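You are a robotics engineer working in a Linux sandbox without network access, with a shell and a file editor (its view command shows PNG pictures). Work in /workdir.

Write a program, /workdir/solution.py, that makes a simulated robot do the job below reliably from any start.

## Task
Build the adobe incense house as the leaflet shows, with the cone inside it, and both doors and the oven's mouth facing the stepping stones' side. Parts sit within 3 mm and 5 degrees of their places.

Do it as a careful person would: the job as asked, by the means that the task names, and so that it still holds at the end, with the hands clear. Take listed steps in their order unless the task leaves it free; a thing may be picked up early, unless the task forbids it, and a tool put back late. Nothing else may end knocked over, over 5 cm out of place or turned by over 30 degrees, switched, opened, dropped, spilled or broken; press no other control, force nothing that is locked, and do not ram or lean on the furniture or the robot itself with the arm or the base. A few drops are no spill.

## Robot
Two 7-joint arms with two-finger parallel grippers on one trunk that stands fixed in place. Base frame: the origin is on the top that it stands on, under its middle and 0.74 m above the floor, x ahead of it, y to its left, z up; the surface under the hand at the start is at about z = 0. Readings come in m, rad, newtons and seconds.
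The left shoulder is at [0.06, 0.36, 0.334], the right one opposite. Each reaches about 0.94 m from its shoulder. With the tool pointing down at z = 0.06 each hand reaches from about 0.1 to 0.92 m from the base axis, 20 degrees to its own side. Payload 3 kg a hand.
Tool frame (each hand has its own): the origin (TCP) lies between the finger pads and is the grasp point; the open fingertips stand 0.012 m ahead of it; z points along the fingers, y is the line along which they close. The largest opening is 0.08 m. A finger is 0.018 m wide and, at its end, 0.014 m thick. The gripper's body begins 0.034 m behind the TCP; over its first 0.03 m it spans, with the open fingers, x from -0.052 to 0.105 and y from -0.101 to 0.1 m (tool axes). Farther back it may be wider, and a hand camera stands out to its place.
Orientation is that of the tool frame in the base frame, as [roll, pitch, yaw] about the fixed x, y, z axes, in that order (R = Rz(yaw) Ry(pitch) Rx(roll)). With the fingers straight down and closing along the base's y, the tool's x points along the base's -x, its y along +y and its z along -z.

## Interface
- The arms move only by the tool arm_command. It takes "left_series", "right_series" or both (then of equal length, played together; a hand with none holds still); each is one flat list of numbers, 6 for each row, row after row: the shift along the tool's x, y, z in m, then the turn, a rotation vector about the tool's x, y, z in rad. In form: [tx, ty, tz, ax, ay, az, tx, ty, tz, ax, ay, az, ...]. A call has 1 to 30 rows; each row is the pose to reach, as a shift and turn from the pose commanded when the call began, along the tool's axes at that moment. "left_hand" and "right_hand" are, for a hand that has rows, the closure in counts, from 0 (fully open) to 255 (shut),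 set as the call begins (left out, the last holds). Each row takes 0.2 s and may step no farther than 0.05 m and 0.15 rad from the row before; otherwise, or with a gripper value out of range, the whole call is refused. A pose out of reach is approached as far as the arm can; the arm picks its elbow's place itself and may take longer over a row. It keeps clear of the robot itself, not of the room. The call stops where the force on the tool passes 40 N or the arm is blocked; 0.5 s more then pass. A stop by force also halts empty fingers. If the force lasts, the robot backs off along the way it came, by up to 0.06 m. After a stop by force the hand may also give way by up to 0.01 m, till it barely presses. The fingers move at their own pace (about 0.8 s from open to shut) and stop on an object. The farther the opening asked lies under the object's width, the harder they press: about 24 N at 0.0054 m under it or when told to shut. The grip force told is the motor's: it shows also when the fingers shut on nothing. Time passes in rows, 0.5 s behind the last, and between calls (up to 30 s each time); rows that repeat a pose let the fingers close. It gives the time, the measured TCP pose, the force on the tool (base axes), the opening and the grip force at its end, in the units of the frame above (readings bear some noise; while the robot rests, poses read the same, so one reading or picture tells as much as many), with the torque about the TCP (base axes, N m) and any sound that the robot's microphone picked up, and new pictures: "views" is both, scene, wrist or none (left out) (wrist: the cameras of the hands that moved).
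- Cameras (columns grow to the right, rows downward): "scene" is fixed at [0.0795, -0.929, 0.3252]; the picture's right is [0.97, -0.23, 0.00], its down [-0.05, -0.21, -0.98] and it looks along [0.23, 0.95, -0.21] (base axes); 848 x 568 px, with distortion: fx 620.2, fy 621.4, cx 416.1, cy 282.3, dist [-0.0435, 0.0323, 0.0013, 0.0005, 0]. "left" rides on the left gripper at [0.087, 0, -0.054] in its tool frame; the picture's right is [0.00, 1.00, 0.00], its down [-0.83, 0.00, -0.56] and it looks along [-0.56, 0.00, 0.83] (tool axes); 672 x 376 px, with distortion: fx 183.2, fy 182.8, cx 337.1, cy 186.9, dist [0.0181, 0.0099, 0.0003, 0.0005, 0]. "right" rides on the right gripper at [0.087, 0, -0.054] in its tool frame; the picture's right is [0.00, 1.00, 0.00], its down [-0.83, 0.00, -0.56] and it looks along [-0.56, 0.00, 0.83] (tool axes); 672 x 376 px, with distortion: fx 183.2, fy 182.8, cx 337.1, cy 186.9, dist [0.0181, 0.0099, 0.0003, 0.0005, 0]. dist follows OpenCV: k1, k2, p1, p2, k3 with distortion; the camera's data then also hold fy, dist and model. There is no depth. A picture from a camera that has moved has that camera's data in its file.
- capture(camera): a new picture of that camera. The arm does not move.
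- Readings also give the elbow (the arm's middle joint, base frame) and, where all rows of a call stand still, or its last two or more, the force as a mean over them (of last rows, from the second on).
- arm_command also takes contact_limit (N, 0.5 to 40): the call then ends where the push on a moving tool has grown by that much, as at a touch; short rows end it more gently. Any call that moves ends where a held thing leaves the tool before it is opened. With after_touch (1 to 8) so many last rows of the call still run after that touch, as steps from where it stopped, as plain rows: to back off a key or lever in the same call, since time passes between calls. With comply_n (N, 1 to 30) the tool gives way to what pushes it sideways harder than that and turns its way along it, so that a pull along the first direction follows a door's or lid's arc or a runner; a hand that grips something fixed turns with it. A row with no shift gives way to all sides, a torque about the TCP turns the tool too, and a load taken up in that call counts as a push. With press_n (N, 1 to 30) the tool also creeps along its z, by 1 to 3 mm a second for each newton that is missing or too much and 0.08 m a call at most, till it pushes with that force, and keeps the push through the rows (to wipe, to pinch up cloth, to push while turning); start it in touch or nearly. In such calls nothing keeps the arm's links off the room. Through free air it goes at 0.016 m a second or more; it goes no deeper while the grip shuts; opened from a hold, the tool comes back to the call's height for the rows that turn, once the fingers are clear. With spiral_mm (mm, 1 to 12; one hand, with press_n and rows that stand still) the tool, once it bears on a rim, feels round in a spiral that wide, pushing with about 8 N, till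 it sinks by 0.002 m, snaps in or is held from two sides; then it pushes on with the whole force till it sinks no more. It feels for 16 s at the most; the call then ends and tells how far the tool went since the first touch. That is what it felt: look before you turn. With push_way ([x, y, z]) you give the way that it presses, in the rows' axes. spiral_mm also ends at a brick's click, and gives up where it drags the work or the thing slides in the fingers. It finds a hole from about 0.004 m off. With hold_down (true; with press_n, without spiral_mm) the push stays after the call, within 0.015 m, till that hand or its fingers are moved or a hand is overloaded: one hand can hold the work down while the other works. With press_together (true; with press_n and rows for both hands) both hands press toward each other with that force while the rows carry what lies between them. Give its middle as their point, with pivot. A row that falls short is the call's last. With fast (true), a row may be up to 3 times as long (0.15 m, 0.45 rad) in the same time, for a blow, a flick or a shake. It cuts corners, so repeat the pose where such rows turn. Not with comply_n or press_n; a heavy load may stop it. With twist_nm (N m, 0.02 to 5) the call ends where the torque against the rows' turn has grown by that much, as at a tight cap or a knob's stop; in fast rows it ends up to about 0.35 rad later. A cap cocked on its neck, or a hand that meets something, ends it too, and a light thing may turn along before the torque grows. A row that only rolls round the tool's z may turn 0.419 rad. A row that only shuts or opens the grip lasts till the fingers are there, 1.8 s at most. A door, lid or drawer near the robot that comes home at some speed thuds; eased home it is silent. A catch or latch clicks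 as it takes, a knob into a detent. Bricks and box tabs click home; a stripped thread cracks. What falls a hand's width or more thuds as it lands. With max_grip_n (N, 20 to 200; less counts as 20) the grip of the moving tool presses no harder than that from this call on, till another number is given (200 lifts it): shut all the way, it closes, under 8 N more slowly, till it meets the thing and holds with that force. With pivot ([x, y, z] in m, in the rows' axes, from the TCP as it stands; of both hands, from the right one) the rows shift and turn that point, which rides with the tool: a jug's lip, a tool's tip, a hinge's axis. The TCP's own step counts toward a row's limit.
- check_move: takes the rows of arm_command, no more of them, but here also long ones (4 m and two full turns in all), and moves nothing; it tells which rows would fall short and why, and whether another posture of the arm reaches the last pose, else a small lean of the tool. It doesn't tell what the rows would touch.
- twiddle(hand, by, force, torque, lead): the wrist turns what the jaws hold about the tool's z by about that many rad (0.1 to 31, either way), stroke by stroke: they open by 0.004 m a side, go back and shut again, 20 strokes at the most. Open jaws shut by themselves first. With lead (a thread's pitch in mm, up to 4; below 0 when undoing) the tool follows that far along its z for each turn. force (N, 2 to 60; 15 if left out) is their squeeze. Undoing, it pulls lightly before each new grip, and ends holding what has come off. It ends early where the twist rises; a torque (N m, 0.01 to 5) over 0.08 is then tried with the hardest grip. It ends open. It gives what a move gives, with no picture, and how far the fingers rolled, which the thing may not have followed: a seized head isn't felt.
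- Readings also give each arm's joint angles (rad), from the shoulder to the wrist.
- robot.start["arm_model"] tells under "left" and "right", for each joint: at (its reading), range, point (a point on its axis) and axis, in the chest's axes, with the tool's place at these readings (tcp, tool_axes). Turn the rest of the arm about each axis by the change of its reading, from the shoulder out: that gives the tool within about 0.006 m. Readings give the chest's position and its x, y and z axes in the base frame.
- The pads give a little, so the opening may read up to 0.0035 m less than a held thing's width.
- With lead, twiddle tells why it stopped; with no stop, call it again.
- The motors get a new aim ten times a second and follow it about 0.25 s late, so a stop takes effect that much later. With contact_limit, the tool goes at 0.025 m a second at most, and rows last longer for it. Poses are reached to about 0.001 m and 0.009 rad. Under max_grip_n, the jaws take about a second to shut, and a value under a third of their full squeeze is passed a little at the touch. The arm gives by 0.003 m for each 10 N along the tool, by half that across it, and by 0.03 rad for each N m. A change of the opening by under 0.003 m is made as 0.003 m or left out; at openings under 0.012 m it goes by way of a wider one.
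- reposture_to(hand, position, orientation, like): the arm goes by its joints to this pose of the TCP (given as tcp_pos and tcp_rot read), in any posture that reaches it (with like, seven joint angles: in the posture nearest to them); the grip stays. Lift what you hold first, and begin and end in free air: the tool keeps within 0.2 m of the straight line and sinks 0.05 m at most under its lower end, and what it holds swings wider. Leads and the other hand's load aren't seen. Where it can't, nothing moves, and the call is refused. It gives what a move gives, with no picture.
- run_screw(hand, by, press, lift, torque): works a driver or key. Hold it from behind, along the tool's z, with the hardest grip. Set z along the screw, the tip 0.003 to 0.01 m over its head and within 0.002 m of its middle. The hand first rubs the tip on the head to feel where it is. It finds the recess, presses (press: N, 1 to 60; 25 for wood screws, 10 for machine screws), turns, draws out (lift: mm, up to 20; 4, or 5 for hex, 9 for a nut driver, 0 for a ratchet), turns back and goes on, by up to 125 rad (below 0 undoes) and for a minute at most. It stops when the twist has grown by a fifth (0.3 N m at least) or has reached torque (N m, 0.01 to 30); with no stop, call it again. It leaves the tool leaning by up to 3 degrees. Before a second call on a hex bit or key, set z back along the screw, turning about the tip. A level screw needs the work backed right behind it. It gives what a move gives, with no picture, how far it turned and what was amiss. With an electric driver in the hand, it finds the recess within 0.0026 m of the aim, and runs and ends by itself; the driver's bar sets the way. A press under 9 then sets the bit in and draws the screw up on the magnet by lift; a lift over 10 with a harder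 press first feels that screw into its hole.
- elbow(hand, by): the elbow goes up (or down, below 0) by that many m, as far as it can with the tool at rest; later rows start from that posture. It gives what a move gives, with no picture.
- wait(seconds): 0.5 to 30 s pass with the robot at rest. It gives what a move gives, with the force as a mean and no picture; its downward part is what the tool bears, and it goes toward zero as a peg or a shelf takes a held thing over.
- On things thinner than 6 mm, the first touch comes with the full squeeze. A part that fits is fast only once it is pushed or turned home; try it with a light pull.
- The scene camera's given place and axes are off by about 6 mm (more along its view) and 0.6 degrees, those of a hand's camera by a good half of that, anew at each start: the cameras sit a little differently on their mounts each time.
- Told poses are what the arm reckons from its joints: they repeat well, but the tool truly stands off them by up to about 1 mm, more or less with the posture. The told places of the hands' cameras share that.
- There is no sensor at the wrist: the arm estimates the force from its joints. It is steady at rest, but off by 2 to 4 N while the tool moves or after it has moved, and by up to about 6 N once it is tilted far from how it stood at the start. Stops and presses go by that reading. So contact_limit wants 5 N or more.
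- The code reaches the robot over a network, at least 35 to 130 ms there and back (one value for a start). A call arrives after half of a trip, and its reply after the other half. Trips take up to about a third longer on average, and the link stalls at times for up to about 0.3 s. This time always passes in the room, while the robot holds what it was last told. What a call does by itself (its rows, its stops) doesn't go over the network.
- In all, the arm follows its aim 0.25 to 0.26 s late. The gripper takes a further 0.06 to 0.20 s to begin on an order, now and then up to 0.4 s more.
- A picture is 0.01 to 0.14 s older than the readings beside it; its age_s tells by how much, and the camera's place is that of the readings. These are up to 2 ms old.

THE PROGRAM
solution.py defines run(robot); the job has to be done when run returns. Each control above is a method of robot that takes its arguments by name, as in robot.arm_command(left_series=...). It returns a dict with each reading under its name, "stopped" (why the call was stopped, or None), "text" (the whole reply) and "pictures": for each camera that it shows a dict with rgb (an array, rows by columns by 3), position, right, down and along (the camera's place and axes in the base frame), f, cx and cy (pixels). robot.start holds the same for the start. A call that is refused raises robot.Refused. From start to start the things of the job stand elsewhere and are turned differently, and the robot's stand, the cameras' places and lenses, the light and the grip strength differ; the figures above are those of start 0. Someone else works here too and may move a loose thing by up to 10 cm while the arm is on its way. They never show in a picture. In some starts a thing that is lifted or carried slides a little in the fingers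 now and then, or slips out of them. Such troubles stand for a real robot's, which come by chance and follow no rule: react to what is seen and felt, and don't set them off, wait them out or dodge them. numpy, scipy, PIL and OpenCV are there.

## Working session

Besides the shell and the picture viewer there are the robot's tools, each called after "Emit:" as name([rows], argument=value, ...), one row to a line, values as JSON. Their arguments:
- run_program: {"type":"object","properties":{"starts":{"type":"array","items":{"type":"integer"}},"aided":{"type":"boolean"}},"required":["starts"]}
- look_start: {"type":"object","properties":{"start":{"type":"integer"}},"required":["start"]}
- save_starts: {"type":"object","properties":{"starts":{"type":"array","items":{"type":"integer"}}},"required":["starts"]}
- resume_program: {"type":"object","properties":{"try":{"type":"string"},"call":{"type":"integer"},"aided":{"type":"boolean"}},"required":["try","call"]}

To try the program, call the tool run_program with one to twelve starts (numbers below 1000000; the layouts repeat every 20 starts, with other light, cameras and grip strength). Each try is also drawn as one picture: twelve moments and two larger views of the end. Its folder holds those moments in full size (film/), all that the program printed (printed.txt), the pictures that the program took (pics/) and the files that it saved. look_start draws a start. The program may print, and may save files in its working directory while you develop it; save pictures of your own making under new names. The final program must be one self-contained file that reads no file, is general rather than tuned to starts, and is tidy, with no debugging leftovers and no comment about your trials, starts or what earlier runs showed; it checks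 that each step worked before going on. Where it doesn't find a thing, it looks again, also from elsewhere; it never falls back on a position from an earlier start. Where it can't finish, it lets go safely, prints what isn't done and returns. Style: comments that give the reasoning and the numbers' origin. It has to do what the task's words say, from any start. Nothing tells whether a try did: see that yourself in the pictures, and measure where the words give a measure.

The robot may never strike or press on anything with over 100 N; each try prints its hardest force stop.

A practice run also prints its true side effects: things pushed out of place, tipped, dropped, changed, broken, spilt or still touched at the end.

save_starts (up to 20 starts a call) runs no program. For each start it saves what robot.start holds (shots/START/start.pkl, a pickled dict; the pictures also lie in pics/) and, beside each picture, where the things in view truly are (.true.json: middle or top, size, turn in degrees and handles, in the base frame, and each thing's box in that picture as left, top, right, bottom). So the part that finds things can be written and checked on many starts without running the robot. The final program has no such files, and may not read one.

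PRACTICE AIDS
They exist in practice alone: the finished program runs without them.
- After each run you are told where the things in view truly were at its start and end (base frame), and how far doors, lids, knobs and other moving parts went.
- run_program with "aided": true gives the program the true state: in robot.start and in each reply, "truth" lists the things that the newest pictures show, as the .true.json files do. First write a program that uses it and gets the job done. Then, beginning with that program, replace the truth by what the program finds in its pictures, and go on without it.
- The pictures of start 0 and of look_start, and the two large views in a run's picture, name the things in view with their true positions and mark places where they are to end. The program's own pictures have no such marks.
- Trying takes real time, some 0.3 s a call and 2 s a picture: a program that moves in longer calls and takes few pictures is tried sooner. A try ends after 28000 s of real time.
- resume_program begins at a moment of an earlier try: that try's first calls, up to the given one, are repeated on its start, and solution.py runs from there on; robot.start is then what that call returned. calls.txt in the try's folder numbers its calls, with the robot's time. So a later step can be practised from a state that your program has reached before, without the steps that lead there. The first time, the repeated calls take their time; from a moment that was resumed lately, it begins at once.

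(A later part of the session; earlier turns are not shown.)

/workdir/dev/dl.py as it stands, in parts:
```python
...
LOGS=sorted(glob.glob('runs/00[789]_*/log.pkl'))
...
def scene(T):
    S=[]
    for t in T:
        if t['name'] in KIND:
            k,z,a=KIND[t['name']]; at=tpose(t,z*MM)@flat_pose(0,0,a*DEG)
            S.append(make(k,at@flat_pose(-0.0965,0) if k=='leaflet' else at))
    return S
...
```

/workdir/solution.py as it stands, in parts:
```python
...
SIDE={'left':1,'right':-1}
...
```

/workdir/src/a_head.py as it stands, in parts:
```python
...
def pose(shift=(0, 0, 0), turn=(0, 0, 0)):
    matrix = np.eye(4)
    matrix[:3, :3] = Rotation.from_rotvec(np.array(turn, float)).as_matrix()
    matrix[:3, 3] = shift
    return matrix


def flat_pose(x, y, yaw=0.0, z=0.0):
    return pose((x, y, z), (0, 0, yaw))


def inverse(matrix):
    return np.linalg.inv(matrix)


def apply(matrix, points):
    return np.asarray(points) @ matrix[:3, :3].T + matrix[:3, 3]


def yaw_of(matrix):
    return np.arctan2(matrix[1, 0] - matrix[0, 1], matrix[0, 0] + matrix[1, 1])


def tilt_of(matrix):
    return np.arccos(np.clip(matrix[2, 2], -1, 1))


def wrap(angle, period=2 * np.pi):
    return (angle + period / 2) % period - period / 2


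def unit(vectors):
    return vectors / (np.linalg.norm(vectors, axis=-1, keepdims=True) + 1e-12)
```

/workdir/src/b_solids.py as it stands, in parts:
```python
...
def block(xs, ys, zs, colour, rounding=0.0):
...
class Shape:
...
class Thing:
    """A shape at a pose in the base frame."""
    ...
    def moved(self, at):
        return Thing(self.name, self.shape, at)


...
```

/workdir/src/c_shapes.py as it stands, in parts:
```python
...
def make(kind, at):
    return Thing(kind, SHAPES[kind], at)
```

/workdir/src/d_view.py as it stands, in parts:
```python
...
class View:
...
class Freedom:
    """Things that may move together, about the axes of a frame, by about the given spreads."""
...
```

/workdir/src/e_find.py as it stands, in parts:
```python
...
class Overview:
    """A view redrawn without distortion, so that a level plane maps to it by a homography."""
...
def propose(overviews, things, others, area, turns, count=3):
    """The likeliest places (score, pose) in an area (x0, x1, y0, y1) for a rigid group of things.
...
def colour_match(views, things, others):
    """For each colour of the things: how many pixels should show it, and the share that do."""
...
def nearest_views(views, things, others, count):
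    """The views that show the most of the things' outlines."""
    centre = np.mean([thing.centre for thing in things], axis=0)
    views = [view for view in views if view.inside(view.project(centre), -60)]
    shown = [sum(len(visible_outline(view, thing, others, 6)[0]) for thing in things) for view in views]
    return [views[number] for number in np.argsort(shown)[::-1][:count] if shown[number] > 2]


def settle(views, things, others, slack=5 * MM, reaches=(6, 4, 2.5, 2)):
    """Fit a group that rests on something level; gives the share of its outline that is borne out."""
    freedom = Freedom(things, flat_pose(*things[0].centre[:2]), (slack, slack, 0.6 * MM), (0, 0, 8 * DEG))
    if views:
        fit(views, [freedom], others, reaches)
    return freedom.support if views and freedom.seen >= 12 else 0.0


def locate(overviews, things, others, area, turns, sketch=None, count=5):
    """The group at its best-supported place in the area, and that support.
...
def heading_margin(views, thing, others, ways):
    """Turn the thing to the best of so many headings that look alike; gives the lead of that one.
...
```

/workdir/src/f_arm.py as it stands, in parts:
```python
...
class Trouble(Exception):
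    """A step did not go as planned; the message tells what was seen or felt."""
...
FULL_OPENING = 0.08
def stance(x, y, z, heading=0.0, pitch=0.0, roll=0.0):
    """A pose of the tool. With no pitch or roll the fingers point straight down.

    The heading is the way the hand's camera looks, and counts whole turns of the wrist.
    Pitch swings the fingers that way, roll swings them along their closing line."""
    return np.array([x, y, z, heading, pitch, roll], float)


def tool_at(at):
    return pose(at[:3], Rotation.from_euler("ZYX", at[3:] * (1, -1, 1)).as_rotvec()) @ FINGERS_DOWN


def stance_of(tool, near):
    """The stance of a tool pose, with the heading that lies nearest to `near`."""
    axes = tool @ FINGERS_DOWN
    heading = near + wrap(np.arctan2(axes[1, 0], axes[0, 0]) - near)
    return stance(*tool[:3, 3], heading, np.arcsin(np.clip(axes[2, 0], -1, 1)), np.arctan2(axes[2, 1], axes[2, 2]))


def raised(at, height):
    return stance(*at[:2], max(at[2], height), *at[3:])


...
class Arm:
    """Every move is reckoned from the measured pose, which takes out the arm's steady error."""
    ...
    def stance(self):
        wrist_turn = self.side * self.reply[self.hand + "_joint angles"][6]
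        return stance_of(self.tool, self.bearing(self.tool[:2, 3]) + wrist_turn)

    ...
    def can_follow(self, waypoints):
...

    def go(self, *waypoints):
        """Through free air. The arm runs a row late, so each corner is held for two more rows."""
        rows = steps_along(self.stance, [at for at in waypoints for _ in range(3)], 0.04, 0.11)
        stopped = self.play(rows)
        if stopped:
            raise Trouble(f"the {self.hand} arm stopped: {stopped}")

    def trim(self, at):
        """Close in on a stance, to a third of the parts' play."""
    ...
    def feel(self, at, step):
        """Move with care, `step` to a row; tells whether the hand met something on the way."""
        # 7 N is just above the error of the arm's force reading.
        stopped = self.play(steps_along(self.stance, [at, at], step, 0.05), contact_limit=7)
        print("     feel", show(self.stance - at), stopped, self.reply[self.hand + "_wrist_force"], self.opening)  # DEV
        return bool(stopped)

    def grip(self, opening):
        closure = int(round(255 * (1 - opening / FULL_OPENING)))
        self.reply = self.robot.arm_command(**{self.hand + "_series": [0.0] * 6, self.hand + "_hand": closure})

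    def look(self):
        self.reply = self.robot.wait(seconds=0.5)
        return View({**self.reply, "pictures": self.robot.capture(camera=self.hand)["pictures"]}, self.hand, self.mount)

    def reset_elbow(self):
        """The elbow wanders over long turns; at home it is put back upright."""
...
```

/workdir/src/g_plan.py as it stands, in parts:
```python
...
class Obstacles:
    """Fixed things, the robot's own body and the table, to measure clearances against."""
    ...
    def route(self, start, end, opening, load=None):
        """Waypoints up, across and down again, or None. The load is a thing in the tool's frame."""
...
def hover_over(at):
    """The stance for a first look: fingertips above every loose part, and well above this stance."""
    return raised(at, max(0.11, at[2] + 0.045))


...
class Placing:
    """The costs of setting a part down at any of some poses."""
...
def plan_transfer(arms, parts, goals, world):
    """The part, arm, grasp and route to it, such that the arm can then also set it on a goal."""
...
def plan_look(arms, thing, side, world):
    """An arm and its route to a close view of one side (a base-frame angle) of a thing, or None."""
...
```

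```bash
cd /workdir && cat > src/h_world.py <<'EOF'


# ----------------------------------------------------------------------------
# What is on the table, and where each part belongs
# ----------------------------------------------------------------------------

WORK_AREA = (0.0, 0.62, -0.56, 0.55)
ROUND = ("holder", "cone", "chimney", "barrel")
# Parts whose outline fits at several headings, though only one of them is right.
LOOK_ALIKE_WAYS = {"door wall": 2, "roof": 2, "room": 4, "oven": 24, "cactus": 2}
# The things to find, large ones first, and what lies in the slots of each (kind, x, y, z in mm).
INVENTORY = [("leaflet", []), ("leaflet", []), ("plinth", []),
             ("rack", [("door wall", 0, -44, 9), ("plain wall", 0, 0, 9), ("short wall", -36, 44, 9), ("short wall", 36, 44, 9)]),
             ("board", [("beam", 0, y, 14) for y in (-38, 0, 38)]),
             ("barrel", []), ("roof", []), ("room", []), ("cactus", []), ("oven", []), ("holder", []), ("chimney", []), ("cone", [])]
# A leaflet is found by its lower edge: paper on one side, table on the other.
LEAFLET_FOOT = Shape([block((-24, 24), (-235, 235), (0, 4), "table"), block((0, 25), (-210, 210), (0, 4), "cream")])
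# Beyond the work area stand other kits, which are not looked at.
UNSURVEYED = [Thing("unsurveyed", Shape([block((0, 900), ys, (0, 120), "")]), np.eye(4)) for ys in ((-900, -590), (590, 900))]


class Seat:
    """A place in the house: the pose in the plinth's frame, and how deep the part sinks in there.

    Guides are the parts that bound it along the plinth's x and y. They have play of their own,
    so the seat goes with them."""

    def __init__(self, name, kind, at, z, depth, turn=0, guides=((), ())):
        self.name, self.kind, self.depth, self.guides = name, kind, depth * MM, guides
        self.at = flat_pose(at[0] * MM, at[1] * MM, turn * DEG, z * MM)
        ways = 24 if kind in ROUND else 1 if kind in LOOK_ALIKE_WAYS else 2
        self.turns = [flat_pose(0, 0, 2 * np.pi * way / ways) for way in range(ways)]


def in_house(x, y):
    return HOUSE_AT[0] + x, HOUSE_AT[1] + y


LONG_WALLS, SHORT_WALLS = ("door wall", "plain wall"), ("left wall", "right wall")
# The leaflet's steps, in its order. Slots and recesses are 6 mm deep in the 14 mm plinth.
SEATS = [
    Seat("incense holder", "holder", HOUSE_AT, 8, 6),
    Seat("incense cone", "cone", HOUSE_AT, 14, 10, guides=(["incense holder"],) * 2),
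    Seat("door wall", "door wall", in_house(0, -33), 8, 6),
    Seat("plain wall", "plain wall", in_house(0, 33), 8, 6),
    Seat("left wall", "short wall", in_house(-51, 0), 8, 66.7, 90, ((), LONG_WALLS)),
    Seat("right wall", "short wall", in_house(51, 0), 8, 66.7, 90, ((), LONG_WALLS)),
    Seat("left beam", "beam", in_house(-26, 0), 54, 20.7, 90, (LONG_WALLS, ())),
    Seat("right beam", "beam", in_house(26, 0), 54, 20.7, 90, (LONG_WALLS, ())),
    Seat("middle beam", "beam", in_house(0, 0), 54, 20.7, 90, (LONG_WALLS, ())),
    Seat("flat roof", "roof", HOUSE_AT, 64, 10.7, guides=(SHORT_WALLS, LONG_WALLS)),
    Seat("upper room", "room", in_house(*BLOCK_AT), 70.4, 14.2, guides=(["flat roof"],) * 2),
    Seat("chimney pot", "chimney", in_house(*SPIGOT_AT), 70.4, 9.3, guides=(["flat roof"],) * 2),
    # The oven before the cactus, which would be in the hand's way.
    Seat("dome oven", "oven", OVEN_AT, 8, 6),
    Seat("cactus", "cactus", CACTUS_AT, 8, 6),
]


class Item(Thing):
    """A thing of the job, and what is known of it."""

    def __init__(self, kind, at, base=None):
        super().__init__(kind, SHAPES[kind], at)
        self.base = base  # The item that it stands on and moves with.
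        self.found = False
        self.views = []  # The views that show it where it is now.
        self.heading_known = kind not in LOOK_ALIKE_WAYS


class World:
    def __init__(self):
        self.items, self.seated = [], {}
        for kind, riders in INVENTORY:
            base = Item(kind, np.eye(4))
            self.items += [base] + [Item(name, pose(np.array(at) * MM), base) for name, *at in riders]
        self.plinth = next(item for item in self.items if item.name == "plinth")

    def apart_from(self, things):
        return [item for item in self.items if item.found and item not in things] + UNSURVEYED

    def group(self, base):
        return [base] + [item for item in self.items if item.base is base]

    def loose(self, kind):
        return [item for item in self.items if item.name == kind and item.found and item not in self.seated.values()]

    def goal(self, seat):
        """Where the seat is now, in the base frame."""
        at = seat.at.copy()
        for axis, guides in enumerate(seat.guides):
            shifts = [(inverse(self.plinth.at) @ self.seated[other.name].at - other.at)[axis, 3]
                      for other in SEATS if other.name in guides]
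            at[axis, 3] += np.mean(shifts) if shifts else 0
        return self.plinth.at @ at

    def misfit(self, seat, part):
        """How far a part is off its seat: the distance and the angle."""
        offs = [inverse(self.plinth.at @ seat.at @ turn) @ part.at for turn in seat.turns]
        centre = part.shape.centre
        off = min(offs, key=lambda matrix: abs(yaw_of(matrix)))
        angle = tilt_of(off) if part.name in ROUND else Rotation.from_matrix(off[:3, :3]).magnitude()
        return np.linalg.norm(apply(off, centre) - centre), angle

    def update(self, views, held=None):
        """Check all that is known against new views, and search them for the rest."""
        bases = [item for item in self.items if item.base is None and item is not held]
        for base in bases:
            group = self.group(base)
            if base.found and not self.still_there(views, group):
                print("  not where it was:", base.name)  # DEV
                for item in group:
                    item.found = False
        overviews = [Overview(view) for view in views]
        for base in bases:
            if not base.found:
                self.search(overviews, self.group(base))

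    def still_there(self, views, group):
        trial, others = [item.moved(item.at) for item in group], self.apart_from(group)
        showing = nearest_views(views, trial, others, 5)
        if not showing or group[0].name == "leaflet":
            return True
        if settle(showing, trial, others) < 0.62:
            return False
        for item, fitted in zip(group, trial):
            item.at = fitted.at
        return True

    def search(self, overviews, group):
        base = group[0]
        level = flat_pose(*base.at[:2, 3], yaw_of(base.at)) if len(group) > 1 else base.at
        template, others = [item.moved(inverse(level) @ item.at) for item in group], self.apart_from(group)
        if base.name == "leaflet":
            # A leaflet is only to be kept clear of, so a poorer fit will do.
            needed = 0.45
            trial, support = locate(overviews, template, others, (0.35, 0.62, -0.9, 0.4), np.arange(-15, 16, 3) * DEG,
                                    [Thing("leaflet", LEAFLET_FOOT, np.eye(4))])
        else:
            needed = 0.66
            turns = [0] if base.name in ROUND + ("oven",) else np.arange(0, 360, 10) * DEG
            trial, support = locate(overviews, template, others, WORK_AREA, turns)
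        print("  search", base.name, f"{support:.2f}", show(trial[0].at) if trial else None)  # DEV
        if support < needed:
            return
        for item, fitted in zip(group, trial):
            item.at, item.found = fitted.at, True
            item.views = [overview.view for overview in overviews]
            item.heading_known = item.name not in LOOK_ALIKE_WAYS or item in self.seated.values()

    def judge_heading(self, part):
        """Turn the part to the heading that its views bear out; tells whether they leave no doubt."""
        others = self.apart_from([part])
        views = nearest_views(part.views, [part], others, 6)
        margin = heading_margin(views, part, others, LOOK_ALIKE_WAYS[part.name])
        settle(views, [part], others)
        print("  heading", part.name, f"{margin:.0f}", show(part.at))  # DEV
        # Wrong headings lead by up to 5, from noise alone.
        return margin > 14

    def measure(self, views, part, turn=8 * DEG):
        """Fit a standing part to close views."""
        freedom = Freedom([part], part.at, (5 * MM, 5 * MM, 0.7 * MM), (0, 0, 0 if part.name in ROUND else turn))
        before = part.at
        fit(views, [freedom], self.apart_from([part]))
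        record("measure " + part.name, views[-1], self, [freedom])  # DEV
        if freedom.support < 0.6:
            part.at = before
            raise Trouble(f"the {part.name} is not where it was seen")

    def check_surroundings(self, view, part):
        """Someone may have moved a neighbour, perhaps into the hand's way."""
        for base in self.items:
            if base.found and base.base is None and base is not part and base.name not in ("leaflet", "barrel"):
                group = self.group(base)
                area, share = max(colour_match([view], group, self.apart_from(group)).values(), default=(0, 1))
                if area > 150 and share < 0.6: print(f"     neighbour {base.name} {area:.0f} {share:.2f}")  # DEV
                if area > 150 and share < 0.15 and np.linalg.norm(base.centre - view.eye) < 0.35:
                    raise Trouble(f"the {base.name} is not where it was seen")
EOF
cat > src/i_job.py <<'EOF'


# ----------------------------------------------------------------------------
# The job
# ----------------------------------------------------------------------------

# Stances (x, y, z, heading, pitch; m and degrees) from which the left hand's camera covers its half of
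# the work area, mirrored for the right. The second round sees it from other sides.
SURVEYS = [[(0.42, 0.47, 0.27, 0, -15), (0.45, 0.28, 0.27, 0, -25), (0.45, 0.09, 0.27, 0, -25),
            (0.27, 0.06, 0.2, 0, -30), (0.29, 0.2, 0.2, -20, -30), (0.36, 0.33, 0.2, -80, -10)],
           [(0.38, 0.42, 0.22, 40, -15), (0.36, 0.22, 0.22, 60, -15), (0.36, 0.02, 0.2, -30, -25),
            (0.3, 0.0, 0.2, -160, -5), (0.34, 0.2, 0.2, -140, -5), (0.38, 0.4, 0.22, -120, -5)]]
# A hand camera's mount is off by some millimetres and about half a degree.
MOUNT_SPREAD = np.r_[[5 * MM] * 3, [0.5 * DEG] * 3]
# Tries at a seat: twice where it is seen, then one play's width to each side (mm).
NUDGES = [(0, 0), (0, 0), (0.8, 0), (-0.8, 0), (0, 0.8), (0, -0.8)]


def lifted(matrix, height):
    return pose((0, 0, height)) @ matrix


class Load:
    """A part in a hand."""

    def __init__(self, part, arm, grasp, at):
        self.part, self.arm, self.grasp = part, arm, grasp
        self.at = at  # In the tool's frame.

    def stance_for(self, goal):
        return stance_of(goal @ inverse(self.at), self.arm.stance[3])

    def freedom(self):
        """It can slide and swivel between the pads, and a part held by a round side can also spin."""
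        tool = self.arm.tool
        self.part.at = tool @ self.at
        across = unit(np.cross(tool[:3, 1], self.part.at[:3, 2]))
        frame = tool.copy()
        frame[:3, :3] = np.c_[across, tool[:3, 1], np.cross(across, tool[:3, 1])]
        spin = 0 if self.part.name in ROUND else 2 if self.part.name in ("oven", "cactus") else 0.4
        return Freedom([self.part], frame, (1.5 * MM, 0.3 * MM, 1.5 * MM), np.array([0.4, 2, spin]) * DEG)


class Builder:
    def __init__(self, robot):
        self.arms = [Arm(robot, hand) for hand in SIDE]
        self.world = World()
        self.load = None

    # ---- Getting an overview

    def park_at_start(self):
        """Up and away from the leaflets, then aside; the arm that is already farther aside goes first."""
        for arm in sorted(self.arms, key=lambda arm: -arm.side * arm.stance[1]):
            up = raised(arm.stance, arm.home[2])
            arm.go(up, stance(0.45, *up[1:]), arm.home)
            arm.reset_elbow()

    def go_home(self, arm):
        load = self.load if self.load and self.load.arm is arm else None
        obstacles = Obstacles(self.world.apart_from([load.part] if load else []))
        way = obstacles.route(arm.stance, arm.home, arm.opening, load and load.part.moved(load.at))
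        if not way or not arm.can_follow(way):
            # Straight out from the shoulder first, then round it.
            up = raised(arm.stance, 0.3)
            bearing = arm.bearing(up)
            out = stance(*SHOULDER[arm.hand] + 0.42 * np.array([np.cos(bearing), np.sin(bearing)]), arm.home[2], up[3])
            way = [up, out, stance(0.45, 0.3 * arm.side, arm.home[2]), arm.home]
        arm.go(*way)
        arm.reset_elbow()

    def sweep(self, arm, stops):
        views = []
        for x, y, z, heading, pitch in stops:
            arm.go(stance(x, y * arm.side, z, heading * arm.side * DEG, pitch * DEG))
            views.append(arm.look())
        return views

    def calibrate(self, arm, views):
        """Find the plinth, and by three close views of it the camera's true mount; gives those views."""
        _, rough = propose([Overview(view) for view in views], [make("plinth", np.eye(4))], [],
                           WORK_AREA, np.arange(0, 360, 6) * DEG, 1)[0]

        def solve(some_views, at):
            freedom = Freedom([make("plinth", at)], at, (15 * MM, 15 * MM, 0.7 * MM), (0.15 * DEG, 0.15 * DEG, 6 * DEG))
            fit(some_views, [freedom], reaches=(12, 8, 6, 4, 3, 2, 2), mount_spread=MOUNT_SPREAD)
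            return freedom.support, freedom.things[0].at, arm.mount.error

        guesses = []
        for at in (rough, rough @ flat_pose(0, 0, np.pi)):
            arm.mount.error = np.eye(4)
            guesses.append(solve(nearest_views(views, [make("plinth", at)], [], 4) or views, at))
        support, at, arm.mount.error = max(guesses, key=lambda guess: guess[0])
        if support < 0.75:
            return None
        # Over the plinth's middle the hand is clear of all else, if the plinth is well away from the leaflets.
        x, y = np.clip(at[0, 3], 0.19, 0.32), at[1, 3] * arm.side
        arm.go(stance(x, at[1, 3], 0.18, 40 * DEG * arm.side))
        close = self.sweep(arm, [(x, y, 0.1, heading, 0) for heading in (40, -50, -140)])
        arm.go(raised(arm.stance, 0.2))
        support = solve(close, at)[0]
        print("  calibrated", arm.hand, f"{support:.2f}", show(arm.mount.error))  # DEV
        return close if support > 0.85 else None

    def first_survey(self):
        views = []
        for arm in self.arms:
            for attempt in range(4):
                own = self.sweep(arm, SURVEYS[attempt // 2])
                close = self.calibrate(arm, own)
                arm.go(stance(0.42, 0.3 * arm.side, 0.3), arm.home)
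                arm.reset_elbow()
                if close:
                    views += own + close
                    break
            else:
                raise Trouble("the plinth was not found")
        self.world.update(views)

    def survey(self, kind):
        """Look over the whole table again, from a second side too if the plinth or this kind of part is missing."""
        for stops in SURVEYS:
            views = []
            for arm in self.arms:
                if not self.load or arm is not self.load.arm:
                    views += self.sweep(arm, stops)
                    self.go_home(arm)
            self.world.update(views, self.load and self.load.part)
            if self.world.plinth.found and (self.load or self.world.loose(kind)):
                return

    def learn_heading(self, part):
        """Look at the part from the side where its front should be, till that is certain."""
        # The oven's mouth is its only mark, and has to be seen from close by to be measured.
        sure = part.heading_known or (self.world.judge_heading(part) and part.name != "oven")
        sides = []
        while not sure:
            front = yaw_of(part.at) - np.pi / 2
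            untried = [side for side in front + np.array([0, 120, -120, 60, -60, 180]) * DEG
                       if all(abs(wrap(side - other)) > 35 * DEG for other in sides)]
            if not untried:
                raise Trouble(f"the front of the {part.name} was not found")
            sides.append(untried[0])
            plan = plan_look(self.arms, part, untried[0], self.world)
            if plan:
                arm, way = plan
                arm.grip(FULL_OPENING)
                arm.go(*way[:-1], hover_over(way[-1]))
                view = arm.look()
                self.world.measure([view], part, 0)
                self.world.check_surroundings(view, part)
                arm.go(way[-1])
                part.views.append(arm.look())
                self.world.measure(part.views[-1:], part, 0)
                sure = self.world.judge_heading(part)
                if sure and part.name == "oven":
                    toward_eye = apply(inverse(part.at), part.views[-1].eye)
                    sure = abs(np.arctan2(toward_eye[0], -toward_eye[1])) < 65 * DEG
                    self.world.measure(part.views[-1:], part)
                self.go_home(arm)
        part.heading_known = True

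    # ---- Taking a part

    def take(self, part, arm, grasp, way):
        def target():
            return stance_of(part.at @ grasp.tool, arm.stance[3])

        # The oven's outline tells nothing of its heading, which is known from a better view.
        turn = 0 if part.name == "oven" else 8 * DEG
        arm.grip(grasp.wide)
        arm.go(*way)
        view = arm.look()
        self.world.measure([view], part, turn)
        self.world.check_surroundings(view, part)
        arm.go(stance(*target()[:2], arm.stance[2], *target()[3:]))
        if arm.feel(target(), 5 * MM):
            raise Trouble(f"the hand met something on its way down to the {part.name}")
        self.world.measure([view, arm.look()], part, turn)
        arm.trim(target())
        # Closing centres the part between the pads; the rest of the offset stays.
        off = (inverse(arm.tool) @ part.at @ grasp.tool)[:3, 3] * (1, 0, 1)
        arm.grip(0)
        print("   grip", part.name, arm.opening, arm.reply[arm.hand + "_grip_force"], arm.reply[arm.hand + "_wrist_force"])  # DEV
        # The pads give by up to 3.5 mm.
        if not -4.5 * MM < arm.opening - grasp.width < 2 * MM:
            raise Trouble(f"the fingers closed to {arm.opening / MM:.1f} mm on the {part.name}")
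        self.load = Load(part, arm, grasp, pose(off) @ inverse(grasp.tool))
        part.base, part.views = None, []
        arm.go(raised(arm.stance, arm.stance[2] + 12 * MM), step=4 * MM)

    # ---- Setting a part down

    def carry(self, goals):
        """Bring the load over the easiest of some goals; gives that goal's index."""
        load, arm = self.load, self.load.arm
        others = self.world.apart_from([load.part])
        obstacles = Obstacles(others)
        options = sorted(Placing(goals, obstacles).options(arm, inverse(load.at), load.grasp.loose),
                         key=lambda option: option[0] + abs(option[2][3] - arm.stance[3]) / np.pi)
        # The first look is from above the whole house, which may have been moved meanwhile.
        top = max(apply(item.at, item.shape.points)[:, 2].max() for item in self.world.group(self.world.plinth))
        for _, goal, place in options[:12]:
            hover = raised(place, place[2] + max(top - goal[2, 3] + 12 * MM, 40 * MM))
            way = obstacles.route(arm.stance, hover, arm.opening, load.part.moved(load.at))
            if way and arm.can_follow(way + [place]):
                arm.go(*way)
                return next(number for number, other in enumerate(goals) if other is goal)
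        raise Trouble(f"the hand cannot bring the {load.part.name} to its place")

    def measure_house(self, view, seat, freedom):
        """Fit the house and one part (by its freedom) to a view, then each guide of the seat by itself."""
        world, part = self.world, freedom.things[0]
        house = [item for item in world.group(world.plinth) if item is not part]
        whole = Freedom(house, world.plinth.at, (3 * MM, 3 * MM, 1 * MM), np.array([0.3, 0.3, 2]) * DEG)
        others = world.apart_from(house + [part])
        fit([view], [whole, freedom], others)
        record("house " + seat.name, view, world, [whole, freedom])  # DEV
        if whole.support < 0.6:
            raise Trouble("the plinth is not where it was seen")
        guides = [world.seated[name] for name in sorted({name for names in seat.guides for name in names})]
        if guides:
            own = [Freedom([guide], guide.at, (0.4 * MM, 0.4 * MM, 0), (0, 0, 0.4 * DEG)) for guide in guides]
            fit([view], own, world.apart_from(guides), (2.5, 2))
            record("guides " + seat.name, None, world, own)  # DEV

    def line_up(self, seat):
        load = self.load
        view = load.arm.look()
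        freedom = load.freedom()
        self.measure_house(view, seat, freedom)
        if freedom.support < 0.5:
            raise Trouble(f"the {load.part.name} does not lie in the hand as it should")
        load.at = inverse(load.arm.tool) @ load.part.at
        print("     in hand", show(load.at @ load.grasp.tool))  # DEV

    def seat_load(self, seat):
        load, arm, world = self.load, self.load.arm, self.world
        turn = seat.turns[self.carry([world.goal(seat) @ turn for turn in seat.turns])]

        def over_seat(height, nudge=(0, 0)):
            return load.stance_for(lifted(world.goal(seat), height) @ flat_pose(*np.array(nudge) * MM) @ turn)

        self.line_up(seat)
        height = seat.depth + 4 * MM
        arm.go(raised(over_seat(height), arm.stance[2]))
        if arm.feel(over_seat(height), 5 * MM):
            raise Trouble(f"the {seat.name} met something above its place")
        for nudge in NUDGES:
            self.line_up(seat)
            arm.trim(over_seat(height, nudge))
            arm.feel(over_seat(-0.7 * MM, nudge), 1.5 * MM)
            left = arm.stance[2] - over_seat(0)[2]
            print(f"   lowered {seat.name}: {left / MM:.1f} mm left")  # DEV
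            if left < 2 * MM:
                return
            height = left + 3 * MM
            arm.go(over_seat(height, nudge), step=2 * MM)
        raise Trouble(f"the {seat.name} does not go in")

    def let_go(self):
        load, arm = self.load, self.load.arm
        load.part.at = arm.tool @ load.at
        arm.grip(load.grasp.loose)
        self.load = None
        arm.go(raised(arm.stance, arm.stance[2] + 35 * MM), step=5 * MM)

    def check_seat(self, arm, seat, part):
        spin = 0 if part.name in ROUND else 2
        freedom = Freedom([part], part.at @ pose(part.shape.centre), [1.5 * MM] * 3, np.array([1.5, 1.5, spin]) * DEG)
        self.measure_house(arm.look(), seat, freedom)
        distance, angle = self.world.misfit(seat, part)
        print(f"   seated {seat.name}: {distance / MM:.1f} mm {angle / DEG:.1f} deg", show(inverse(self.world.plinth.at @ seat.at) @ part.at))  # DEV
        if freedom.support < 0.5 or distance > 2.5 * MM or angle > 4 * DEG:
            print("   DOUBT")  # DEV
        part.base = self.world.plinth
        self.world.seated[seat.name] = part

    # ---- One step of the leaflet

    def install(self, seat):
        world = self.world
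        if not self.load:
            parts = world.loose(seat.kind)
            if not parts or not world.plinth.found:
                raise Trouble(f"the {seat.kind if world.plinth.found else 'plinth'} was not found")
            for part in parts:
                self.learn_heading(part)
            plan = plan_transfer(self.arms, parts, [world.goal(seat) @ turn for turn in seat.turns], world)
            if not plan:
                raise Trouble(f"no arm can bring the {seat.kind} to its place")
            self.take(*plan)
        arm, part = self.load.arm, self.load.part
        self.seat_load(seat)
        self.let_go()
        self.check_seat(arm, seat, part)
        self.go_home(arm)

    def recover(self, seat):
        for arm in self.arms:
            if np.linalg.norm(arm.stance[:3] - arm.home[:3]) > 0.02:
                holding = self.load and self.load.arm is arm
                if holding and arm.opening < self.load.grasp.width - 4.5 * MM:
                    self.load.part.found, self.load, holding = False, None, False
                if not holding and arm.reply[arm.hand + "_grip_force"] > 5:
                    arm.grip(min(arm.opening + 10 * MM, FULL_OPENING))
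                arm.go(raised(arm.stance, arm.stance[2] + 30 * MM), step=5 * MM)
                self.go_home(arm)
        self.survey(seat.kind)

    def build(self):
        self.park_at_start()
        self.first_survey()
        for seat in SEATS:
            print("==", seat.name, self.arms[0].reply["time_s"], self.arms[1].reply["time_s"])  # DEV
            for attempt in range(2):
                try:
                    self.install(seat)
                    break
                except Trouble as trouble:
                    print(f"{seat.name}: {trouble}; looking again")
                    self.recover(seat)
            else:
                raise Trouble(f"the {seat.name} is not in its place")


def run(robot):
    builder = Builder(robot)
    try:
        builder.build()
    except Trouble as trouble:
        print("Not done:", trouble)
EOF
python3 - <<'EOF'
p='/workdir/src/f_arm.py'; s=open(p).read()
s=s.replace('''    def go(self, *waypoints):''','''    def go(self, *waypoints, step=0.04):''').replace("for _ in range(3)], 0.04, 0.11)","for _ in range(3)], step, 0.11)")
open(p,'w').write(s)
EOF
cat > dev/hook.py <<'EOF'


# ---------------- development only
import pickle, time, traceback
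np.set_printoptions(precision=2, suppress=True, linewidth=200)
RECORDS = []
def show(a):
    a = np.asarray(a)
    v = np.r_[a[:3, 3] * 1000, Rotation.from_matrix(a[:3, :3]).as_rotvec() / DEG] if a.ndim == 2 else np.r_[a[:3] * 1000, a[3:] / DEG]
    return "[" + " ".join(f"{x:.1f}" for x in v) + "]"
def record(tag, view, world, freedoms):
    print("    ", tag, *[f"| {f.things[0].name} {f.seen:.0f} {f.support:.2f} {show(f.total)}" for f in freedoms])
    if view is not None:
        RECORDS.append((tag, view.number, [(i.name, i.at.copy(), None if i.base is None else i.base.name) for i in world.items if i.found], [[i.name for i in f.things] for f in freedoms]))
VIEWS = []
_view_init = View.__init__
def _init(self, reply, hand, mount):
    _view_init(self, reply, hand, mount)
    self.number = len(VIEWS)
    r = dict(reply); p = dict(r["pictures"][hand]); p["rgb"] = cv2.imencode(".png", p["rgb"])[1]; r["pictures"] = {hand: p}
    VIEWS.append((hand, r))
View.__init__ = _init
_Builder_init = Builder.__init__
def _binit(self, robot):
    _Builder_init(self, robot); globals()["B"] = self
Builder.__init__ = _binit
_run = run
def run(robot):
    t0 = time.time()
    try:
        _run(robot)
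    except Exception:
        traceback.print_exc(); print(traceback.format_exc())
    finally:
        pickle.dump((VIEWS, RECORDS, {a.hand: (a.mount.told, a.mount.error) for a in B.arms}), open("rec.pkl", "wb"))
        print("real", round(time.time() - t0), "cpu", round(time.process_time()))
EOF
cat > build.py <<'EOF'
import glob,sys
src=''.join(open(f).read() for f in sorted(glob.glob('/workdir/src/*.py')))
if 'final' in sys.argv:
    src=''.join(l for l in src.splitlines(True) if not l.rstrip().endswith('# DEV'))
else:
    src+=open('/workdir/dev/hook.py').read()
    for f in sys.argv[1:]: src+=open(f).read()
compile(src,'solution.py','exec'); open('/workdir/solution.py','w').write(src); print(len(src.splitlines()),'lines')
EOF
python3 build.py
cat > dev/t17.py <<'EOF'
exec(open('/workdir/dev/dl.py').read())
exec(open('/workdir/dev/hook.py').read().split('def record')[0])
class R:
    class Refused(Exception): pass
    def check_move(s,**k): return {}
for f in LOGS[int(sys.argv[1])::int(sys.argv[2])]:
    V,T=load(f,['calib']); S=scene(T); st=int(f.split('start')[1][:-8])%20
    r=R(); r.start=pickle.load(open(f'shots/{st}/start.pkl','rb')); arms=[Arm(r,h) for h in SIDE]
    for a in arms:
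        t=tool_at(a.home); a.reply=dict(a.reply); a.reply[a.hand+'_tcp_pos']=t[:3,3]; a.reply[a.hand+'_tcp_rot']=Rotation.from_matrix(t[:3,:3]).as_euler('xyz')
    w=World(); S2=list(S)
    for it in w.items:
        m=[t for t in S2 if t.name==it.name]
        if m: it.at=m[0].at; it.found=True; S2.remove(m[0])
    print('==',f); t0=time.time()
    for seat in SEATS:
        p=plan_transfer(arms,w.loose(seat.kind),[w.goal(seat)@t for t in seat.turns],w)
        if not p: print('  NO PLAN',seat.name); part=w.loose(seat.kind)[0]
        else: part=p[0]
        part.at=w.goal(seat); part.base=w.plinth; w.seated[seat.name]=part
    print(round(time.time()-t0),'s',flush=True)
EOF
export OMP_NUM_THREADS=1 OPENBLAS_NUM_THREADS=1; (python3 dev/t17.py 0 2 > /tmp/a0 2>&1 & python3 dev/t17.py 1 2 > /tmp/a1 2>&1; wait); head -34 /tmp/a0; cat /tmp/a0 /tmp/a1 | awk '/==|NO PLAN| s$|Error/ {print; next} {for(i=1;i<=NF;i++) if($i=="cost" && $(i+1)>4.5) print}'
```

```text
1673 lines
== runs/007_start13/log.pkl
  plan holder left cost 3.1 [371.0 266.0 19.7 -85.0 0.0 0.0] [294.6 -48.2 27.7 -91.0 0.0 0.0] 3 0.18
  plan cone right cost 2.0 [315.0 198.0 23.2 100.0 0.0 0.0] [294.6 -48.2 37.2 104.0 0.0 0.0] 3 0.18
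  plan door wall right cost 0.1 [390.0 98.0 58.0 90.0 0.0 0.0] [261.6 -47.7 57.0 89.0 0.0 0.0] 3 0.18
  plan plain wall right cost 0.0 [434.0 98.0 58.0 90.0 0.0 0.0] [327.6 -48.8 57.0 89.0 0.0 0.0] 3 0.18
  NO PLAN left wall
  NO PLAN right wall
  plan beam left cost 2.4 [229.0 -230.9 27.0 -179.0 0.0 0.0] [246.1 -21.4 67.0 -181.0 0.0 0.0] 3 0.18
  plan beam left cost 3.0 [230.0 -268.9 27.0 -179.0 0.0 0.0] [245.2 -73.4 67.0 -181.0 0.0 0.0] 3 0.18
  plan beam left cost 4.6 [230.0 -306.9 27.0 -179.0 0.0 0.0] [245.6 -47.4 67.0 -181.0 0.0 0.0] 3 0.18
  plan roof right cost 8.4 [427.0 -399.1 25.7 87.0 -36.0 0.0] [294.9 -30.3 89.7 -1.0 -36.0 0.0] 3 0.18
  plan room left cost 1.9 [478.0 -38.0 24.5 -16.0 0.0 0.0] [294.9 -30.3 94.9 -181.0 0.0 0.0] 3 0.18
  plan chimney right cost 2.7 [116.0 39.0 19.0 180.0 0.0 0.0] [298.2 -75.3 89.4 119.0 0.0 0.0] 3 0.18
  plan oven left cost 7.2 [432.0 -168.0 22.7 -15.0 -12.0 0.0] [248.9 -149.5 30.7 -151.0 -12.0 0.0] 3 0.18
  plan cactus right cost 8.4 [484.0 -311.0 54.0 -107.0 0.0 0.0] [312.8 -152.6 62.0 89.0 0.0 0.0] 3 0.18
6 s
== runs/007_start2/log.pkl
  plan holder right cost 3.9 [174.0 99.0 19.7 29.0 0.0 0.0] [225.2 -94.5 27.7 28.0 0.0 0.0] 3 0.18
  plan cone left cost 3.9 [110.0 -113.0 23.2 -1.0 0.0 0.0] [225.2 -94.5 37.2 -17.0 0.0 0.0] 3 0.18
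  plan door wall left cost 0.1 [276.0 73.0 58.0 -91.0 0.0 0.0] [192.3 -93.4 57.0 -92.0 0.0 0.0] 3 0.18
  plan plain wall left cost 0.1 [320.0 73.0 58.0 -91.0 0.0 0.0] [258.2 -95.7 57.0 -92.0 0.0 0.0] 3 0.18
  plan short wall left cost 0.7 [364.0 37.0 58.0 -91.0 0.0 0.0] [227.0 -43.5 57.0 -182.0 0.0 0.0] 3 0.18
  plan short wall left cost 0.7 [365.0 109.0 58.0 -91.0 0.0 0.0] [223.5 -145.5 57.0 -182.0 0.0 0.0] 3 0.18
  plan beam left cost 4.6 [290.6 -328.0 27.0 -32.0 0.0 0.0] [275.1 -70.2 67.0 -2.0 0.0 0.0] 3 0.18
  plan beam left cost 5.0 [269.6 -360.0 27.0 -32.0 0.0 0.0] [273.3 -122.2 67.0 -2.0 0.0 0.0] 3 0.18
  plan beam left cost 5.7 [208.0 -366.0 28.5 -212.0 0.0 0.0] [225.2 -94.5 68.5 -182.0 0.0 0.0] 3 0.18
  plan roof left cost 3.9 [361.5 -287.2 22.5 -8.0 0.0 0.0] [225.9 -76.5 86.5 -2.0 0.0 0.0] 3 0.18
  plan room left cost 2.9 [377.0 -70.0 33.5 -6.0 0.0 0.0] [225.9 -76.5 103.9 -92.0 0.0 0.0] 3 0.18
  plan chimney right cost 4.7 [356.0 -396.0 20.7 18.0 -12.0 0.0] [228.3 -121.6 91.1 73.0 -12.0 0.0] 3 0.18
  NO PLAN dome oven
  plan cactus left cost 3.4 [57.0 -130.0 54.0 -240.0 0.0 0.0] [241.6 -199.1 62.0 -92.0 0.0 0.0] 3 0.18
5 s
== runs/008_start0/log.pkl
  plan holder right cost 5.4 [186.0 329.0 21.4 161.0 12.0 0.0] [284.2 16.5 29.4 148.0 12.0 0.0] 3 0.18
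== runs/007_start13/log.pkl
  NO PLAN left wall
  NO PLAN right wall
  plan beam left cost 4.6 [230.0 -306.9 27.0 -179.0 0.0 0.0] [245.6 -47.4 67.0 -181.0 0.0 0.0] 3 0.18
  plan roof right cost 8.4 [427.0 -399.1 25.7 87.0 -36.0 0.0] [294.9 -30.3 89.7 -1.0 -36.0 0.0] 3 0.18
  plan oven left cost 7.2 [432.0 -168.0 22.7 -15.0 -12.0 0.0] [248.9 -149.5 30.7 -151.0 -12.0 0.0] 3 0.18
  plan cactus right cost 8.4 [484.0 -311.0 54.0 -107.0 0.0 0.0] [312.8 -152.6 62.0 89.0 0.0 0.0] 3 0.18
6 s
== runs/007_start2/log.pkl
  plan beam left cost 4.6 [290.6 -328.0 27.0 -32.0 0.0 0.0] [275.1 -70.2 67.0 -2.0 0.0 0.0] 3 0.18
  plan beam left cost 5.0 [269.6 -360.0 27.0 -32.0 0.0 0.0] [273.3 -122.2 67.0 -2.0 0.0 0.0] 3 0.18
  plan beam left cost 5.7 [208.0 -366.0 28.5 -212.0 0.0 0.0] [225.2 -94.5 68.5 -182.0 0.0 0.0] 3 0.18
  plan chimney right cost 4.7 [356.0 -396.0 20.7 18.0 -12.0 0.0] [228.3 -121.6 91.1 73.0 -12.0 0.0] 3 0.18
  NO PLAN dome oven
5 s
== runs/008_start0/log.pkl
  plan holder right cost 5.4 [186.0 329.0 21.4 161.0 12.0 0.0] [284.2 16.5 29.4 148.0 12.0 0.0] 3 0.18
  NO PLAN incense cone
  plan beam left cost 4.9 [239.0 -320.0 28.5 -177.0 0.0 0.0] [284.2 16.5 68.5 -182.0 0.0 0.0] 3 0.18
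  NO PLAN flat roof
  plan oven left cost 5.2 [392.0 -131.0 22.7 -174.0 -12.0 0.0] [236.7 -83.9 30.7 -152.0 -12.0 0.0] 3 0.18
4 s
== runs/008_start4/log.pkl
  plan oven left cost 12.2 [356.0 -271.0 22.7 -133.0 12.0 0.0] [162.2 -32.9 30.7 38.0 12.0 0.0] 3 0.18
6 s
== runs/009_start23/log.pkl
  plan oven left cost 10.3 [475.0 -65.0 24.2 -117.0 -36.0 0.0] [248.5 40.7 32.2 11.0 -36.0 0.0] 3 0.18
6 s
== runs/009_start26/log.pkl
  NO PLAN dome oven
5 s
== runs/009_start29/log.pkl
  plan beam left cost 5.0 [247.1 -321.6 27.0 -184.0 0.0 0.0] [217.8 -64.1 67.0 -160.0 0.0 0.0] 3 0.18
  plan oven left cost 7.6 [324.0 -386.0 23.7 -230.0 -24.0 -0.0] [257.4 -158.3 31.7 -130.0 -24.0 -0.0] 3 0.18
  plan cactus right cost 5.7 [438.0 -274.0 54.0 218.0 0.0 0.0] [318.2 -138.3 62.0 110.0 0.0 0.0] 3 0.18
7 s
== runs/009_start32/log.pkl
  plan cone right cost 4.6 [300.0 116.0 23.2 25.0 0.0 0.0] [320.1 -49.4 37.2 25.0 0.0 0.0] 3 0.18
  plan beam left cost 5.3 [268.0 -334.0 28.5 -153.0 0.0 0.0] [320.1 -49.4 68.5 -185.0 0.0 0.0] 3 0.18
  plan roof right cost 5.2 [407.2 -378.5 22.5 -82.0 0.0 0.0] [321.7 -31.4 86.5 175.0 0.0 0.0] 3 0.18
  plan oven left cost 6.6 [430.0 -96.0 23.7 -10.0 -24.0 0.0] [267.4 -147.1 31.7 -140.0 -24.0 0.0] 3 0.18
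6 s
== runs/009_start36/log.pkl
  plan oven right cost 5.2 [393.0 107.0 22.7 68.0 12.0 0.0] [312.5 -57.1 30.7 134.0 12.0 0.0] 3 0.18
7 s
== runs/009_start38/log.pkl
  plan beam left cost 5.7 [326.0 -333.0 28.5 -146.0 0.0 0.0] [201.6 -87.7 68.5 -196.0 0.0 0.0] 3 0.18
  plan oven right cost 5.9 [460.0 -15.0 22.7 53.0 12.0 0.0] [272.0 -1.8 30.7 209.0 12.0 0.0] 3 0.18
6 s
== runs/007_start14/log.pkl
  plan oven left cost 7.5 [324.0 -286.0 22.7 -90.0 -12.0 0.0] [238.7 -58.9 30.7 -141.0 -12.0 0.0] 3 0.18
6 s
== runs/007_start7/log.pkl
  NO PLAN left wall
  plan beam left cost 5.8 [223.0 -208.0 27.0 0.0 0.0 0.0] [141.7 -73.3 67.0 -96.0 0.0 0.0] 3 0.18
  NO PLAN middle beam
  plan roof left cost 5.0 [411.3 -344.4 22.5 -105.0 0.0 0.0] [154.8 -25.4 86.5 -186.0 0.0 0.0] 3 0.18
  plan oven left cost 6.0 [362.0 -146.0 23.7 -213.0 -24.0 0.0] [269.5 -81.7 31.7 -51.0 -24.0 0.0] 3 0.18
5 s
== runs/008_start10/log.pkl
  plan holder left cost 5.3 [488.0 279.0 21.4 -169.0 12.0 -0.0] [197.2 55.6 29.4 -192.0 12.0 -0.0] 3 0.18
  plan roof left cost 5.5 [430.1 -252.9 22.5 -84.0 0.0 0.0] [191.6 72.7 86.5 -162.0 0.0 0.0] 3 0.18
  plan oven left cost 5.7 [384.0 -84.0 23.7 -4.0 -24.0 0.0] [186.9 -55.0 31.7 -117.0 -24.0 0.0] 3 0.18
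6 s
== runs/009_start21/log.pkl
  plan oven right cost 5.3 [445.0 -168.0 22.7 81.0 12.0 0.0] [349.0 37.3 30.7 166.0 12.0 0.0] 3 0.18
6 s
== runs/009_start25/log.pkl
  NO PLAN dome oven
  plan cactus left cost 5.1 [320.0 -273.0 55.7 10.0 -12.0 0.0] [325.6 -71.1 63.7 -92.0 -12.0 0.0] 3 0.18
6 s
== runs/009_start28/log.pkl
  plan holder left cost 4.8 [337.0 426.0 19.7 -77.0 0.0 0.0] [237.4 -15.5 27.7 -86.0 0.0 0.0] 3 0.18
  plan oven right cost 5.8 [446.0 102.0 22.7 10.0 12.0 0.0] [348.2 -23.9 30.7 154.0 12.0 0.0] 3 0.18
6 s
== runs/009_start31/log.pkl
  plan chimney left cost 4.9 [332.0 -13.0 20.7 -176.0 12.0 0.0] [202.2 -61.3 91.1 -191.0 12.0 0.0] 3 0.18
  NO PLAN dome oven
5 s
== runs/009_start35/log.pkl
  plan cone right cost 6.9 [246.0 349.0 24.9 127.0 -12.0 -0.0] [279.7 39.9 38.9 122.0 -12.0 0.0] 3 0.18
  plan oven left cost 9.8 [380.0 -209.0 24.2 -236.0 -36.0 0.0] [213.9 -49.6 32.2 -148.0 -36.0 0.0] 3 0.18
  NO PLAN cactus
4 s
== runs/009_start37/log.pkl
  plan cone right cost 5.3 [234.0 208.0 24.9 161.0 -12.0 0.0] [316.4 -63.8 38.9 151.0 -12.0 0.0] 3 0.18
  plan beam left cost 6.2 [323.7 -372.7 27.0 -165.0 0.0 0.0] [267.4 -64.6 67.0 -179.0 0.0 0.0] 3 0.18
  NO PLAN dome oven
  plan cactus right cost 7.4 [476.0 -135.0 55.7 115.0 -12.0 -0.0] [338.2 -167.4 63.7 91.0 -12.0 -0.0] 3 0.18
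6 s
```

Emit:
run_program(starts=[1], aided=true)

```text
start 1: the program ran to its end; ended at 629 s after 377 calls; force stops 0; side effects: adobe beam3 is still touched; picture: runs/010_start1/film.png
truly, at the start (base frame, m): clay yard plinth middle [0.277, 0.029, 0.007], turned 31.0 degrees; door wall middle [0.361, 0.235, 0.042], turned -90.0 degrees; plain wall middle [0.405, 0.235, 0.042], turned -90.0 degrees; short wall middle [0.449, 0.271, 0.042], turned -90.0 degrees; short wall middle [0.449, 0.199, 0.042], turned -90.0 degrees; roof beam middle [0.174, -0.15, 0.019], turned 30.0 degrees; roof beam middle [0.193, -0.182, 0.019], turned 30.0 degrees; roof beam middle [0.212, -0.215, 0.019], turned 30.0 degrees; flat roof middle [0.515, -0.305, 0.011], turned -92.0 degrees; upper room middle [0.417, 0.375, 0.016], turned 34.0 degrees; chimney pot middle [0.371, -0.157, 0.013], turned 161.0 degrees; incense holder middle [0.244, 0.258, 0.008], turned -85.0 degrees; incense cone middle [0.256, 0.187, 0.016], turned -19.0 degrees; dome oven middle [0.445, -0.168, 0.02], turned -54.0 degrees; clay cactus middle [0.312, -0.208, 0.034], turned 108.0 degrees; adobe house leaflet middle [0.639, 0.032, 0.133], turned -91.0 degrees
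truly, at the end (base frame, m): clay yard plinth middle [0.276, 0.029, 0.007], turned 31.0 degrees; door wall middle [0.256, -0.006, 0.041], turned 32.0 degrees; plain wall middle [0.221, 0.051, 0.041], turned -149.0 degrees; short wall middle [0.282, 0.049, 0.041], turned -59.0 degrees; short wall middle [0.195, -0.004, 0.041], turned -59.0 degrees; roof beam middle [0.174, -0.15, 0.019], turned 30.0 degrees; roof beam middle [0.193, -0.182, 0.019], turned 30.0 degrees; roof beam middle [0.213, -0.215, 0.15], turned 31.0 degrees; flat roof middle [0.515, -0.305, 0.011], turned -92.0 degrees; upper room middle [0.417, 0.375, 0.016], turned 34.0 degrees; incense holder middle [0.239, 0.022, 0.015], turned -99.0 degrees; incense cone middle [0.24, 0.021, 0.031], turned -31.0 degrees; dome oven middle [0.445, -0.168, 0.02], turned -54.0 degrees; ribbed drying board middle [0.193, -0.182, 0.007], turned -60.0 degrees; catch tray middle [0.315, -0.367, 0.015], turned -90.0 degrees; square die middle [0.296, -0.46, 0.023], turned -90.0 degrees
-174.0 29.0 -149.5 12.0 -0.0] row 4 (row 4: the arm would meet the robot's body; short by 0.18 m and 0.628 rad; another posture of the arm reaches the last pose)
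   check: left [151.2 -206.7 29.0 -149.5 12.0 -0.0] row 5 (row 5: the arm would meet the other arm; short by 0.008 m and 0.035 rad; another posture of the arm reaches the last pose)
  plan beam left cost 5.3 [170.5 -239.5 29.0 -149.5 12.0 -0.0] [241.9 -33.2 68.7 -58.8 12.1 0.0] 3 0.18
     measure beam | beam 81 0.86 [-0.3 -0.1 -0.1 0.0 -0.0 -0.1]
     feel [0.1 -0.1 -0.2 0.1 -0.2 -0.1] None [1.0, -1.2, 0.1] 0.0198
     measure beam | beam 213 0.88 [-3.8 -0.1 -1.2 -0.0 -0.0 -0.1]
     trim [3.5 1.9 1.0 0.2 -0.2 -0.1]
     trim [0.3 0.3 -0.0 0.2 -0.2 -0.1]
     trim [-0.0 0.2 0.1 -0.2 -0.0 0.2]
   grip beam 0.009 39.5 [0.3, -1.2, 1.0]
   check: left [241.9 -33.2 68.8 -58.8 12.1 0.0] row 1 (row 1: the arm would meet the other arm; short by 0.022 m and 0.0 rad; another posture of the arm reaches the last pose)
   check: left [191.2 50.6 68.6 -238.8 11.9 -0.0] row 1 (row 1: the arm would meet the other arm; short by 0.022 m and 0.0 rad; another posture of the arm reaches the last pose)
left beam: the hand cannot bring the beam to its place; looking again
   check: left [380.0 660.0 360.0 28.6 0.0 0.0] row 1 (row 1: the arm would meet the other arm; short by 0.021 m and 0.0 rad; another posture of the arm reaches the last pose)
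short [318.0 152.7 360.0 -62.5 0.0 0.0] [167.1 -242.3 158.2 -149.8 12.2 -0.1] time_s: 628.7
left_tcp_pos: [0.1671, -0.2423, 0.1582]
left_tcp_rot: [-3.14, 0.213, 0.527]
left_wrist_force: [0.3, -1.5, 0.2]
left_ft_torque: [0.03, 0.15, 0.08]
left_grip_width: 0.009
left_grip_force: 38.9
left_joint angles: [0.494, 0.614, 0.902, 2.021, -0.415, 0.7, -1.012]
left_elbow: [0.2261, 0.1969, 0.563]
left hand out of reach, approached as far as the arm can: row 3 (row 3: the arm would meet the other arm; short by 0.026 m and 0.0 rad)
right_tcp_pos: [0.3804, -0.6599, 0.3599]
right_tcp_rot: [-3.139, 0.002, 2.639]
right_wrist_force: [-0.3, -0.4, -0.1]
right_ft_torque: [0.04, 0.02, -0.01]
right_grip_width: 0.0204
right_grip_force: 0.1
right_joint angles: [-0.766, -0.353, 0.014, 2.372, 0.002, 1.119, -0.253]
right_elbow: [0.0379, -0.3371, 0.6589]
left joints allow a turn about the tool's z of: [0.349, -1.222]
chest position: [0.0, 0.0001, 0.334]
chest axes: [[1.0, 0.0, 0.0], [0.0, 1.0, 0.0], [0.0, 0.0, 1.0]]
head pan, tilt: [-0.072, 1.117]
Not done: the left arm fell short of its aim
real 746 cpu 47
```

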